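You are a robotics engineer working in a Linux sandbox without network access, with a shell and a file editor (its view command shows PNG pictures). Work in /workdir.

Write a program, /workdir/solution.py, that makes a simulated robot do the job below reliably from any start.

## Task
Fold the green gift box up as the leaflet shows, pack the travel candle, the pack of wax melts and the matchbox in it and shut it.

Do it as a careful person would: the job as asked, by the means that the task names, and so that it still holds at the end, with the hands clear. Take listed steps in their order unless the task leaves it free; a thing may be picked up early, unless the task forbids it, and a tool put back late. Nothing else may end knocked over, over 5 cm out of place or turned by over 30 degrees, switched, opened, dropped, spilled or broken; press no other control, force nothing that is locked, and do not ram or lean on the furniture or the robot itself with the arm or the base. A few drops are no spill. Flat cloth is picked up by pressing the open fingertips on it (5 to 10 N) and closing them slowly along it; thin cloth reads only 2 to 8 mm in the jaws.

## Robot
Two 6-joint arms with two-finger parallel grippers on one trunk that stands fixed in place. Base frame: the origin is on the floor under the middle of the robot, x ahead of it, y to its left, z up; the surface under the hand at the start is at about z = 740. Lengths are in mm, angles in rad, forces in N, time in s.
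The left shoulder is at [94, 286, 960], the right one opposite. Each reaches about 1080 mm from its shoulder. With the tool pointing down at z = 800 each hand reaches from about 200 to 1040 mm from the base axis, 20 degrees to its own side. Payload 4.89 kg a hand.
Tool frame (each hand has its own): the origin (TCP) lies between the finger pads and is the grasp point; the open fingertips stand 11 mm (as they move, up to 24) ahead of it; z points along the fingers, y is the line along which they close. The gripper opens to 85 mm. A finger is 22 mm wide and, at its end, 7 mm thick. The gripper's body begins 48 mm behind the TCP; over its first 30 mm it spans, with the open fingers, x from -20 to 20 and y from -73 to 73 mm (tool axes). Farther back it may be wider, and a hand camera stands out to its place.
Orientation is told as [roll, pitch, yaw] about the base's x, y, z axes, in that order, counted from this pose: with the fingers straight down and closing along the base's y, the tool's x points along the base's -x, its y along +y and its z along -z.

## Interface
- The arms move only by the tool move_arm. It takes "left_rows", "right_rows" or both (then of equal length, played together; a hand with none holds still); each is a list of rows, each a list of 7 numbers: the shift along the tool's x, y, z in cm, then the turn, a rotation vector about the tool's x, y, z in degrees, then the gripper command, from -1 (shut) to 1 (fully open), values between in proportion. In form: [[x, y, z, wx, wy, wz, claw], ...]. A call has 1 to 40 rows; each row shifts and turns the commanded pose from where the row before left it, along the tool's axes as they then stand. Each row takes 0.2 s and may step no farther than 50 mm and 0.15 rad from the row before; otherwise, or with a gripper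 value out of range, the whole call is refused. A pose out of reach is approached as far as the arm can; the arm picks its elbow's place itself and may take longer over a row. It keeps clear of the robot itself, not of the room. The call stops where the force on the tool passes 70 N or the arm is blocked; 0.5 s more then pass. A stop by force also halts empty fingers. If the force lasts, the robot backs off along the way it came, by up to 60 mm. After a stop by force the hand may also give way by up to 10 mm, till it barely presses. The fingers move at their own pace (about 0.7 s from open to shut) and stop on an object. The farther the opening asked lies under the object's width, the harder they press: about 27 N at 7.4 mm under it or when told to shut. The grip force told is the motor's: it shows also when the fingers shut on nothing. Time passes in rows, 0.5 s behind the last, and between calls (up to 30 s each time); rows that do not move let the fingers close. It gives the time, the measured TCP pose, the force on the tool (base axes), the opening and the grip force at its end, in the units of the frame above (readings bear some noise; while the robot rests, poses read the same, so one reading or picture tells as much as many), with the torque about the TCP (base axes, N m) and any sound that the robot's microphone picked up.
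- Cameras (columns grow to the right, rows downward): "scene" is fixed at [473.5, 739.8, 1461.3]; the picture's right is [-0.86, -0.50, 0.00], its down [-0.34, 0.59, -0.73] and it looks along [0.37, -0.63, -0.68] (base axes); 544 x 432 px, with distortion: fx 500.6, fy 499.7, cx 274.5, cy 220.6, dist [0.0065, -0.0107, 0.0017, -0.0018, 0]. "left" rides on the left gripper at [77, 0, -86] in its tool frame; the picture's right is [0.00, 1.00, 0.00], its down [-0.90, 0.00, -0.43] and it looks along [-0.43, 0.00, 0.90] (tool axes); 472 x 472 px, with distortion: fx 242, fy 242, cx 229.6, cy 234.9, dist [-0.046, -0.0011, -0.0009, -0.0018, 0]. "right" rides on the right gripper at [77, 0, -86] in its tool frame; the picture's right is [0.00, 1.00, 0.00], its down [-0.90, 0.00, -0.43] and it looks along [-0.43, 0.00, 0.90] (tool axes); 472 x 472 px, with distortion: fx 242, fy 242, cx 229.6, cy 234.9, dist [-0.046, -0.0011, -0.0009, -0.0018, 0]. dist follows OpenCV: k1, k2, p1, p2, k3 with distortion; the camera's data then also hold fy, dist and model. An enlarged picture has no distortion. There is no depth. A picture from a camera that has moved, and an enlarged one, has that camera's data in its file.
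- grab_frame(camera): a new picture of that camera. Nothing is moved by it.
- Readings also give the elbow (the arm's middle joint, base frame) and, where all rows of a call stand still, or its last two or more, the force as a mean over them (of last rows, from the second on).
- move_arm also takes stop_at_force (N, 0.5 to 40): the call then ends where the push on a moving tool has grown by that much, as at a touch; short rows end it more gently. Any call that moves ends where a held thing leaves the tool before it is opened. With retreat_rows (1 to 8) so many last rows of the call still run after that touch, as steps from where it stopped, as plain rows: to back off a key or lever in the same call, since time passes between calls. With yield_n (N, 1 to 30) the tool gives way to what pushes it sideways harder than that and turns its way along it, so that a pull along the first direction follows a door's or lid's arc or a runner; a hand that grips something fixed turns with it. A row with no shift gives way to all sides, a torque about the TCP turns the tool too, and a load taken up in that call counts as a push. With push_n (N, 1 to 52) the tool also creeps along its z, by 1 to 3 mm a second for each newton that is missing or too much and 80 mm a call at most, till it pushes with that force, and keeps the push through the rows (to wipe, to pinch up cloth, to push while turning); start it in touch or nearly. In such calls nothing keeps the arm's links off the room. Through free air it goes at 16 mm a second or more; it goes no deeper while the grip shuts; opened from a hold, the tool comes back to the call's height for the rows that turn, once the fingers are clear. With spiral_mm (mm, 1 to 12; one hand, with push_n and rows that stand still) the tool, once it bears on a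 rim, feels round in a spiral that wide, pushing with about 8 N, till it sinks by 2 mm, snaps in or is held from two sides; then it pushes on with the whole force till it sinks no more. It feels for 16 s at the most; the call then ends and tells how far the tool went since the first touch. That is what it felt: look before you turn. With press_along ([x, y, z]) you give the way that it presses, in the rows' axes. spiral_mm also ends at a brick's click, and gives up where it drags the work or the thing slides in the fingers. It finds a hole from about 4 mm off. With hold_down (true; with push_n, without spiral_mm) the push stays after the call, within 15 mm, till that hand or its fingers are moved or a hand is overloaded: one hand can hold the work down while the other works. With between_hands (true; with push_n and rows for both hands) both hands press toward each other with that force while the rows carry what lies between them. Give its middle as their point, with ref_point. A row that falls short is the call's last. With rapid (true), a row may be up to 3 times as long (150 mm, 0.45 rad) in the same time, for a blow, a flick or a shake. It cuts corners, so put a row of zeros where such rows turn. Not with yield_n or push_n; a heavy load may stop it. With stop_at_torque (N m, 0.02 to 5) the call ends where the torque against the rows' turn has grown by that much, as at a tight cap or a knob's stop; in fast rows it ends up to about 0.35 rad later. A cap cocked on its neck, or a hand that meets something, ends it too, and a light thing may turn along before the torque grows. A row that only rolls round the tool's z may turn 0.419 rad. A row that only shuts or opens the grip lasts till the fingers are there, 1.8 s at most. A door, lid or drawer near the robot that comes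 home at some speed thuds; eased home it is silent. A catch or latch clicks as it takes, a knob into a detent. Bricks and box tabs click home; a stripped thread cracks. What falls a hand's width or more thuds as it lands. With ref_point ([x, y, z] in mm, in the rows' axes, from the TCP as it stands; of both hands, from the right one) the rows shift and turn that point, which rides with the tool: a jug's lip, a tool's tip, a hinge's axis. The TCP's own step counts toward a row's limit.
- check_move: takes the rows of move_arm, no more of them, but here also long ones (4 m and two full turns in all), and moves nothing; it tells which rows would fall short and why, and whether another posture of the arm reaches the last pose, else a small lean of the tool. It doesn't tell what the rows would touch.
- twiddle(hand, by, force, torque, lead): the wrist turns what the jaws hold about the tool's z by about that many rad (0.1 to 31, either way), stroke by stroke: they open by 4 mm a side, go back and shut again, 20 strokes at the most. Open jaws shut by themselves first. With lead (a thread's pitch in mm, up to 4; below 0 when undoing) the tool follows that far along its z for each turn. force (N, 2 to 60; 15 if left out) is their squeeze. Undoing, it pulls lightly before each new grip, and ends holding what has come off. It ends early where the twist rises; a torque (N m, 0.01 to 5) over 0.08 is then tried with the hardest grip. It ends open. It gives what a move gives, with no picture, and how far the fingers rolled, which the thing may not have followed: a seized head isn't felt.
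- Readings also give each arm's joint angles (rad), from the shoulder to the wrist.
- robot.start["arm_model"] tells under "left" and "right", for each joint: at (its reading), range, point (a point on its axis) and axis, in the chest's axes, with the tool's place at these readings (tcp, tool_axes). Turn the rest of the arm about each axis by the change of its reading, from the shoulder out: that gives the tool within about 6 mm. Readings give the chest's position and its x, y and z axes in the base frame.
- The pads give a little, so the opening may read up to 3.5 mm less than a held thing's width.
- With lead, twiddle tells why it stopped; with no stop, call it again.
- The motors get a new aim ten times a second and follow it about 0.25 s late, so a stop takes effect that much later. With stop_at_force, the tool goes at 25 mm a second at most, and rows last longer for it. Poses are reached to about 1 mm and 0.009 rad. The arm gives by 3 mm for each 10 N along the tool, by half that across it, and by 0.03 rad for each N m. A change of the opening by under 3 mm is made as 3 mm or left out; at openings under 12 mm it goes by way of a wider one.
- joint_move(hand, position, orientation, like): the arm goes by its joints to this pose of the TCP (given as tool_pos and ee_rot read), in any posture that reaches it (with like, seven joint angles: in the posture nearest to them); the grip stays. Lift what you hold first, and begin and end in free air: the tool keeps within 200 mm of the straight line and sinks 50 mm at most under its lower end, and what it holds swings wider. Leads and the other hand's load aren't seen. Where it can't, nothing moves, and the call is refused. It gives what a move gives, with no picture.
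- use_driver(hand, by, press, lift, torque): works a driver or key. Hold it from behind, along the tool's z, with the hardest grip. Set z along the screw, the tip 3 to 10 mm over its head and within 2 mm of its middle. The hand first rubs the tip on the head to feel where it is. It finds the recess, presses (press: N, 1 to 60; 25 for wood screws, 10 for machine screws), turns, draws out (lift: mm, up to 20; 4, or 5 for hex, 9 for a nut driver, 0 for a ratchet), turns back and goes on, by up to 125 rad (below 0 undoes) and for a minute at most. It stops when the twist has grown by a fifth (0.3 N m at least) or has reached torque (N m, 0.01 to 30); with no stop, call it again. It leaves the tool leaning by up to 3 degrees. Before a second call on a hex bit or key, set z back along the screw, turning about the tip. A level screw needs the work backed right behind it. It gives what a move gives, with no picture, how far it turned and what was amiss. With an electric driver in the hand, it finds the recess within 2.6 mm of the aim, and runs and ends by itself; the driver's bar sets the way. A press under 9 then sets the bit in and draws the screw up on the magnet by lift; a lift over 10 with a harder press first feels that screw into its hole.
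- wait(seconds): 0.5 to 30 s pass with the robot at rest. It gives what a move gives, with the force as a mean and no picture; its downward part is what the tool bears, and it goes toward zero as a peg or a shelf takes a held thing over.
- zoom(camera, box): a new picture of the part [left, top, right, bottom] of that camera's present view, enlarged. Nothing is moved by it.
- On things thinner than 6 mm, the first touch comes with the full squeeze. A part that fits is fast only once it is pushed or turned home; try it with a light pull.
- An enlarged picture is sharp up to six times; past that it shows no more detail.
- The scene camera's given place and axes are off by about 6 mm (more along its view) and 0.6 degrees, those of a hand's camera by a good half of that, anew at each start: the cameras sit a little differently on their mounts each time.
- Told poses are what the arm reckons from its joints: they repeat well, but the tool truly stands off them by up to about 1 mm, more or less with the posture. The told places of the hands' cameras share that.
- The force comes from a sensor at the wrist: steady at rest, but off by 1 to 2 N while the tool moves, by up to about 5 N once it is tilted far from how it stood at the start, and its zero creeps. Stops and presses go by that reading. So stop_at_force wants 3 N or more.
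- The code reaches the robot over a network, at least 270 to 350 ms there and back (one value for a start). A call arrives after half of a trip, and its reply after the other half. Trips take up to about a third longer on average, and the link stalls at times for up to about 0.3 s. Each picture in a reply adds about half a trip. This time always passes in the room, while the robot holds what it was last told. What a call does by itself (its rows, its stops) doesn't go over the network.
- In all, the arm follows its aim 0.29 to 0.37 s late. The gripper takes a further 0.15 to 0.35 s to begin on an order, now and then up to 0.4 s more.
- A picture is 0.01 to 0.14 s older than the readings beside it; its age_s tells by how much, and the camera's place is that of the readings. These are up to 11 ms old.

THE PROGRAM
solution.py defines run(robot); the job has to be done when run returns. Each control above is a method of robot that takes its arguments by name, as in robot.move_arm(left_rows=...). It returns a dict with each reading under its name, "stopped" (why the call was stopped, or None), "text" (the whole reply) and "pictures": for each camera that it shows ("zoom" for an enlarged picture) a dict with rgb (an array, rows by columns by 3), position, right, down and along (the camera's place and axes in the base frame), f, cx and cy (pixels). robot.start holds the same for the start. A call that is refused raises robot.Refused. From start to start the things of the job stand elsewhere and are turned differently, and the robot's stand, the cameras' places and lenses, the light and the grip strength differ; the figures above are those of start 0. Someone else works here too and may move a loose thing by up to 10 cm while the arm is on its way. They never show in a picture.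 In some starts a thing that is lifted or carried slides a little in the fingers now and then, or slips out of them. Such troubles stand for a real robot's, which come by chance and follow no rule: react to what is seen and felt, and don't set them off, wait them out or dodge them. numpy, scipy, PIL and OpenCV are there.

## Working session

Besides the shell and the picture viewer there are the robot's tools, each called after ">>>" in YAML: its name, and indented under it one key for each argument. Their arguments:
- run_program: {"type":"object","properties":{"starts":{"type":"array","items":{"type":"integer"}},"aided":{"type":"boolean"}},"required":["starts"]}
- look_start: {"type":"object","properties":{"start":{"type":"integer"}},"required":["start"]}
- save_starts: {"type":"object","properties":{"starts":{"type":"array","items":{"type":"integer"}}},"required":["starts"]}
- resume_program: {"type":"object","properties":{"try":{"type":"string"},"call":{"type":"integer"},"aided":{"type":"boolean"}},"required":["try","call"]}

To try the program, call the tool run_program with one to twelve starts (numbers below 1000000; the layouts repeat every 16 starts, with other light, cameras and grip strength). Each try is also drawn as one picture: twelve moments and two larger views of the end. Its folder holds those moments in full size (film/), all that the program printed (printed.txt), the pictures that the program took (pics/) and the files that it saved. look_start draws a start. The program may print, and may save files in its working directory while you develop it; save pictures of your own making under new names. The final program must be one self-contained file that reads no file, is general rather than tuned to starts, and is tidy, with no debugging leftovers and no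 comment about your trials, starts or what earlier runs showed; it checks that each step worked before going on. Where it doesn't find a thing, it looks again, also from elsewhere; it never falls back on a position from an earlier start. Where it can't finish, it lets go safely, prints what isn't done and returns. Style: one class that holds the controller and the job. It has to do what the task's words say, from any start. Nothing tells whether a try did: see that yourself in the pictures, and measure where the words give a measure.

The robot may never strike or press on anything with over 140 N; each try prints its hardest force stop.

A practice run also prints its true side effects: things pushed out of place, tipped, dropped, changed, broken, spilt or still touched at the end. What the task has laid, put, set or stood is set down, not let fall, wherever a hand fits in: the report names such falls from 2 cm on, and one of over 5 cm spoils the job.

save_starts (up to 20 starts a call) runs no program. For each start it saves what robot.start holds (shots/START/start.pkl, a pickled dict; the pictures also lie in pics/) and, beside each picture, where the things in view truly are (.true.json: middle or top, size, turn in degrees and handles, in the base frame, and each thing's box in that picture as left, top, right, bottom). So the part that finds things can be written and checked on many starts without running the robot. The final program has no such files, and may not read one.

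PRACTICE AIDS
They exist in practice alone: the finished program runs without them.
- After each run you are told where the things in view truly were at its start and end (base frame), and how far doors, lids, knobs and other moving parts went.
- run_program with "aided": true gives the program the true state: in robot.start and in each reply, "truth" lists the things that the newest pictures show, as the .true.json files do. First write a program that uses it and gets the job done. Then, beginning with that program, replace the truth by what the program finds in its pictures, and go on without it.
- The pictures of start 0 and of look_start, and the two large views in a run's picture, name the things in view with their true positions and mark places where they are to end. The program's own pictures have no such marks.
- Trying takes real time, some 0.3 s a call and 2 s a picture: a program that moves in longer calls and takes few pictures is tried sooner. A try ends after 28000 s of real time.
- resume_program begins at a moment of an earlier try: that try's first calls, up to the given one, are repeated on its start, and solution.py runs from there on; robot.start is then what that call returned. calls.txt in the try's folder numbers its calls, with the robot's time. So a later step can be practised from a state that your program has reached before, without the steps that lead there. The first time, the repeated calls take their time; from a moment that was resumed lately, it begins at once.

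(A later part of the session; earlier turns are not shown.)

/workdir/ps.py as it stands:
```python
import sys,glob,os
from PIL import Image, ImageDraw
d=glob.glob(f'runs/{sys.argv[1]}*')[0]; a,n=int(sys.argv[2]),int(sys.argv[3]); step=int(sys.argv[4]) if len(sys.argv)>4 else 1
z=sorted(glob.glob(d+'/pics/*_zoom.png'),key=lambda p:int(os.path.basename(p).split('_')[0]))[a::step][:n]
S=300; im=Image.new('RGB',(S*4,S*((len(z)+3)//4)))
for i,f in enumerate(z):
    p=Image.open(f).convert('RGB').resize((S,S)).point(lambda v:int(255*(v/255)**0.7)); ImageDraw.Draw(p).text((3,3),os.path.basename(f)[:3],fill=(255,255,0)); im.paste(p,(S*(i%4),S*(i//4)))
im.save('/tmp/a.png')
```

>>> resume_program:
  try: "048_start130"
  call: 184
  aided: true

```text
start 130: the program ran to its end; ended at 978 s after 159 calls; force stops 0; side effects: gift tin was dropped, not set down; gift melts was dropped, not set down; gift matches was dropped, not set down; travel candle was let fall 8 cm into its place; pack of wax melts was let fall 9 cm into its place; matchbox was let fall 6 cm into its place; picture: runs/051_start130/film.png
truly, at the start (base frame, mm): green gift box middle [767.0, 232.0, 741.0], turned -102.0 degrees; travel candle middle [928.0, 431.0, 753.0], turned 119.0 degrees; green gift box inside top [771.0, 231.0, 742.0], turned -102.0 degrees; pack of wax melts middle [805.0, -198.0, 749.0], turned -20.0 degrees; matchbox middle [907.0, -194.0, 748.0], turned 156.0 degrees; green gift box left front ear middle [711.0, 358.0, 741.0], turned to -0.0 degrees (shut 90.0, open 0.0); green gift box front wall middle [686.0, 249.0, 741.0], turned to 0.0 degrees (shut 90.0, open 0.0); green gift box left outer wall middle [792.0, 350.0, 741.0], turned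 to -0.0 degrees (shut 90.0, open 0.0); green gift box left wall top middle [799.0, 382.0, 741.0], turned to 0.0 degrees (shut 90.0, open 0.0); green gift box left inner wall middle [806.0, 413.0, 741.0], turned to 0.0 degrees (shut 90.0, open 0.0); green gift box right front ear middle [664.0, 139.0, 741.0], turned to -0.0 degrees (shut 90.0, open 0.0); green gift box left back ear middle [871.0, 324.0, 741.0], turned to 0.0 degrees (shut 90.0, open 0.0); green gift box right inner wall middle [729.0, 51.0, 741.0], turned to 0.0 degrees (shut 90.0, open 0.0); green gift box back wall middle [849.0, 215.0, 741.0], turned to -0.0 degrees (shut 90.0, open 0.0); green gift box right outer wall middle [742.0, 113.0, 741.0], turned to -0.0 degrees (shut 90.0, open 0.0); green gift box right wall top middle [736.0, 82.0, 741.0], turned to 0.0 degrees (shut 90.0, open 0.0)
truly, at the end (base frame, mm): green gift box middle [737.0, 135.0, 741.0], turned -90.0 degrees; travel candle middle [719.0, 89.0, 755.0], turned 82.0 degrees; green gift box inside top [741.0, 135.0, 742.0], turned -90.0 degrees; pack of wax melts middle [726.0, 148.0, 751.0], turned -155.0 degrees; matchbox middle [721.0, 127.0, 773.0], turned 171.0 degrees; green gift box right wall top middle [738.0, 47.0, 801.0], turned to 88.7 degrees (shut 90.0, open 0.0); green gift box right lid wing middle [734.0, 54.0, 786.0], turned to 92.2 degrees (shut 90.0, open 0.0); green gift box right outer wall middle [738.0, 44.0, 771.0], turned to 89.6 degrees (shut 90.0, open 0.0); green gift box right inner wall middle [738.0, 49.0, 772.0], turned to 91.5 degrees (shut 90.0, open 0.0); green gift box lid middle [738.0, 135.0, 808.0], turned to 81.0 degrees (shut 90.0, open 0.0); green gift box tuck flap middle [686.0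, 135.0, 789.0], turned to 97.3 degrees (shut 90.0, open 0.0); green gift box front wall middle [683.0, 135.0, 771.0], turned to 89.3 degrees (shut 90.0, open 0.0); green gift box back wall middle [790.0, 136.0, 771.0], turned to 90.8 degrees (shut 90.0, open 0.0); green gift box left wall top middle [737.0, 224.0, 801.0], turned to 88.6 degrees (shut 90.0, open 0.0); green gift box left lid wing middle [733.0, 217.0, 786.0], turned to 91.4 degrees (shut 90.0, open 0.0); green gift box left inner wall middle [737.0, 221.0, 772.0], turned to 91.2 degrees (shut 90.0, open 0.0)
truly, parts that move: green gift box left front ear turns from 90 (shut) to 0 (open) degrees: -0 at the start, -0 to 89.5 on the way, 89.5 at the end; green gift box front wall turns from 90 (shut) to 0 (open) degrees: 0 at the start, 0 to 89.6 on the way, 89.3 at the end; green gift box left outer wall turns from 90 (shut) to 0 (open) degrees: -0 at the start, -0 to 89.8 on the way, 89.6 at the end; green gift box left wall top turns from 90 (shut) to 0 (open) degrees: 0 at the start, 0 to 88.9 on the way, 88.6 at the end; green gift box left inner wall turns from 90 (shut) to 0 (open) degrees: 0 at the start, 0 to 91.6 on the way, 91.2 at the end; green gift box right front ear turns from 90 (shut) to 0 (open) degrees: -0 at the start, -0 to 90 on the way, 90 at the end; green gift box left back ear turns from 90 (shut) to 0 (open) degrees: 0 at the start, 0 to 89.5 on the way, 89.5 at the end; green gift box right inner wall turns from 90 (shut) to 0 (open) degrees: 0 at the start, 0 to 91.7 on the way, 91.5 at the end
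Stopped, as the lid does not stay shut. Not done: shut the lid.
```

```bash
cd /workdir && cut -c1-170 runs/051_start130/log.txt | grep -v "spot\[.*True\|take<\|travel<travel" | head -70; python3 ps.py 051 2 16
```

```text
=== 6 pack the things: call 184 t=545
[189] set_jaw<take L o=56.4/17N 
   place travel candle (18, 12, 0)
[192] travel<pack L Li=91 candle@721,128,840,89,0
[193] travel<pack L candle@721,128,755,87,0
DROPPED travel candle
[198] close_up<look Rfe=90
   fit[199] 2v q=0.89 err 0.9,-0.2,0.1 LID -1/-0
[203] nudge<nudge L candle@719,88,755,81,0
   nudge travel candle [  6. -15.] 59.6594412571934 True
   fit[208] 2v q=0.88 err 1.0,-0.1,0.1 LID -1/-0
   nudge travel candle [ 45.8 -17.2] 59.64632831578843 False
[213] set_jaw<take R o=39.6/15N 
   place pack of wax melts (-26, 4, 0)
[217] travel<pack R melts@726,147,840,-155,0
[218] travel<pack R !heard: thud melts@726,147,751,-155,0
DROPPED pack of wax melts
   fit[224] 2v q=0.86 err -0.2,-0.1,-0.2 LID -1/-0
[229] press<nudge R box@750,156,741,-94,0 melts@740,169,751,-160,0 candle@729,111,755,77,0
   nudge pack of wax melts [-13.  -10.8] -65.37227949358619 True
   fit[233] 2v q=0.91 err 0.3,0.3,-0.4 LID -0/-0
[238] press<nudge R box@768,180,741,-92,0 melts@757,193,751,-157,0 candle@748,133,755,79,0
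   nudge pack of wax melts [-13.4 -11.1] -65.04045078242459 True
   fit[242] 2v q=0.86 err 0.7,-0.2,0.3 LID -0/-0
[247] set_jaw<take R o=56.0/18N 
[250] set_down<put_aside R o=56.0/17N matchbox@828,-136,758,157,0
[251] set_down<put_aside R o=56.0/18N STOP in row 8 (right hand): the force on the tool changed b matchbox@828,-136,749,157,0
[259] set_jaw<take L o=36.0/17N 
   place matchbox (np.float64(-13.182753139883749), np.float64(-6.0), 18)
[262] travel<pack L matchbox@747,159,840,158,0
[263] travel<pack L matchbox@751,170,774,169,19
DROPPED matchbox
   fit[269] 2v q=0.88 err 1.4,-0.2,0.4 LID -1/-0
   spot[269] False candle [ 0.7 -3.9] melts [ 0.1 -0.9] 0
   nudge matchbox [  9.  -10.7] 81.17304693348208 False
=== 7 fold the lid's wings: call 269 t=731
[272] set_jaw<grip_card L o=6.4/45N 
[274] sweep<fold_wings R Rw=155
[276] sweep<fold_wings R Rw=92
   fit[280] 2v q=0.90 err 0.4,0.1,0.5 Rw 95/nan LID -2/-2 TUCK 1/nan
[281] slide_to<fold_wings L box@737,136,741,-90,0 matchbox@721,126,774,170,18 melts@726,149,751,-155,0 candle@719,90,755,81,0
   fit[284] 2v q=0.91 err 1.3,0.0,0.1 LID -2/-2
[287] set_jaw<grip_card R o=6.8/45N 
[291] sweep<fold_wings L Lw=156
[293] sweep<fold_wings L Lw=92
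   fit[297] 2v q=0.92 err 1.1,-0.6,0.2 Lw 91/nan LID -3/-1 TUCK 3/nan
=== 8 fold the tuck flap: call 297 t=822
[300] set_jaw<fold_tuck L LID=-5
[301] fold_tuck<_run_code L B=85 LID=-22 TUCK=90
[303] fold_tuck<_run_code L B=91 LID=3 TUCK=54
[304] set_jaw<withdraw L LID=-3
   fit[308] 2v q=0.91 err 1.4,-0.6,1.0 LID -2/-3 TUCK 51/52
=== 9 shut the lid: call 308 t=856
[313] shut_lid<_run_code R STOP in row 5 (right hand): the force on the tool changed b 
[314] press<shut_lid R F=[-5.4 -0.1 18.2] 
[316] shut_lid<_run_code L LID=56 TUCK=113
[317] shut_lid<_run_code L F=[ 4.1 -0.9  9.8] LID=81 TUCK=97
[318] press<shut_lid L F=[ 3.2 -0.7  8.7] 
   fit[323] 2v q=0.85 err 0.2,0.1,0.3 LID 81/81 TUCK 86/97
[325] shut_lid<_run_code L F=[ 3.7 -0.8  9. ] 
[326] press<shut_lid L F=[ 5.6  0.5 11.2] 
   fit[331] 2v q=0.90 err 0.3,0.2,0.4 LID 82/81 TUCK 91/97
[333] shut_lid<_run_code L F=[ 5.  -0.6  9.7] 
[334] press<shut_lid L F=[ 9.   0.2 15. ] 
   fit[339] 2v q=0.88 err 0.4,0.2,0.4 LID 82/81 TUCK 91/97
FAIL RuntimeError('the lid does not stay shut') ['g:62', 'shut_lid:1848']
[341] set_jaw<withdraw R F=[ 0.2  0.9 14.8] 
```

View /tmp/a.png

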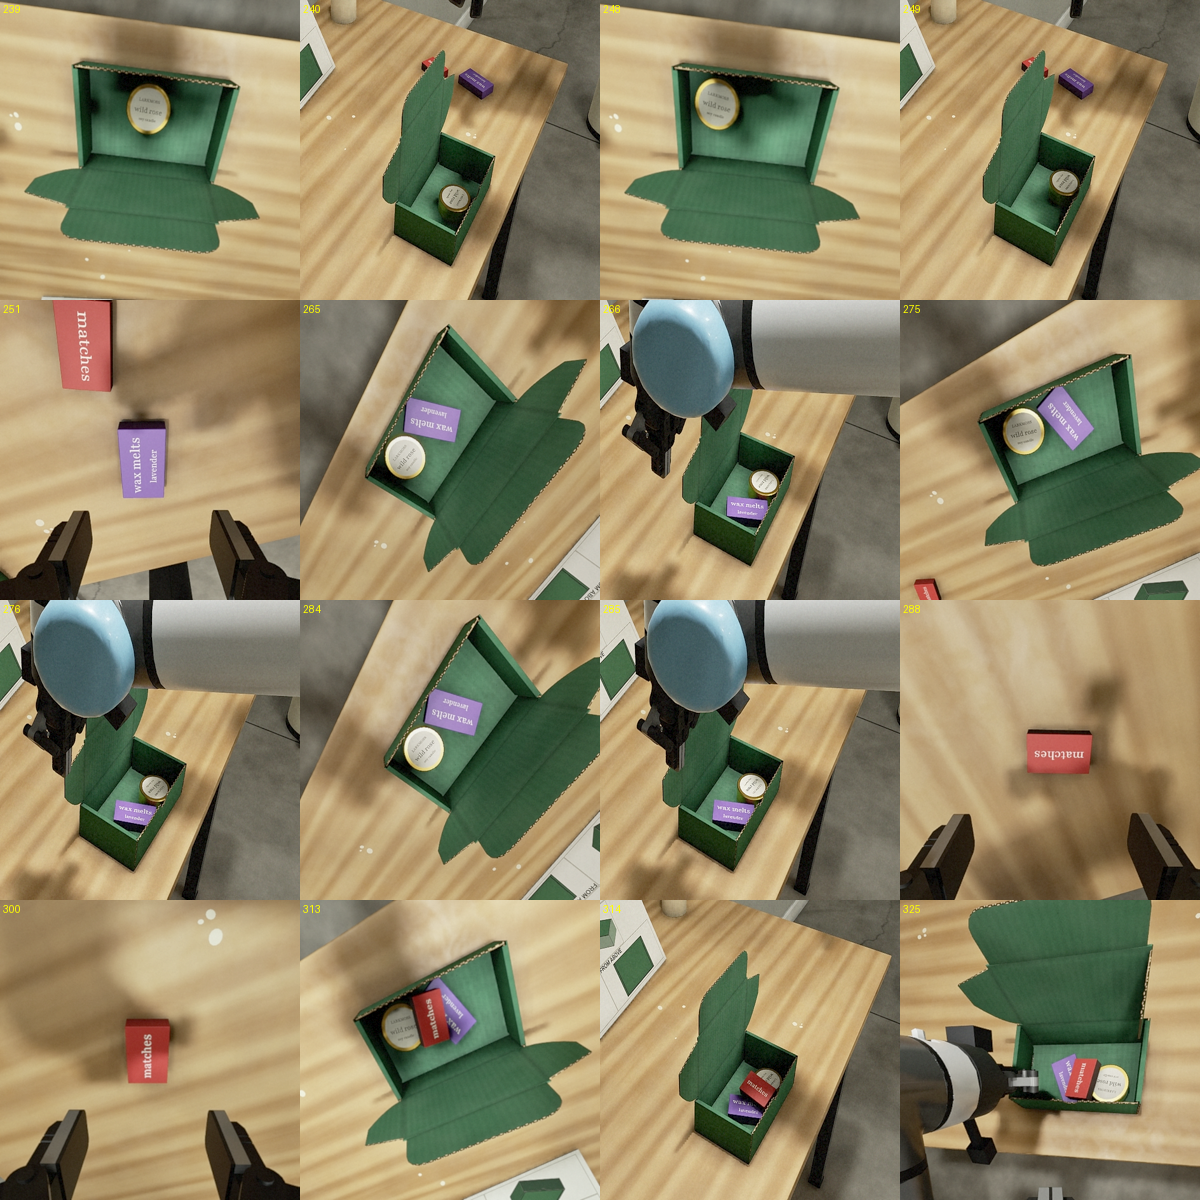

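```bash
cd /workdir && ls && wc -l job.py good_049.py parts/*.py
```

```text
__pycache__
build
dev.py
dev_solution.py
drop_solution.py
drops.txt
ed.py
endsheet.py
fake.py
geo.py
good_040.py
good_045.py
good_048.py
good_049.py
job.py
lg
lib.py
old
ovl.py
parts
pics
ps.py
rfake.py
runs
scan.py
sheet
shots
sm
solution.py
stages.py
start0
  1886 job.py
  1772 good_049.py
   334 parts/a_head.py
   254 parts/b_paths.py
   219 parts/c_move.py
   342 parts/d_see.py
    72 parts/e_plan.py
   281 parts/f_things.py
   346 parts/g_fold.py
    38 parts/z_run.py
  5544 total
```

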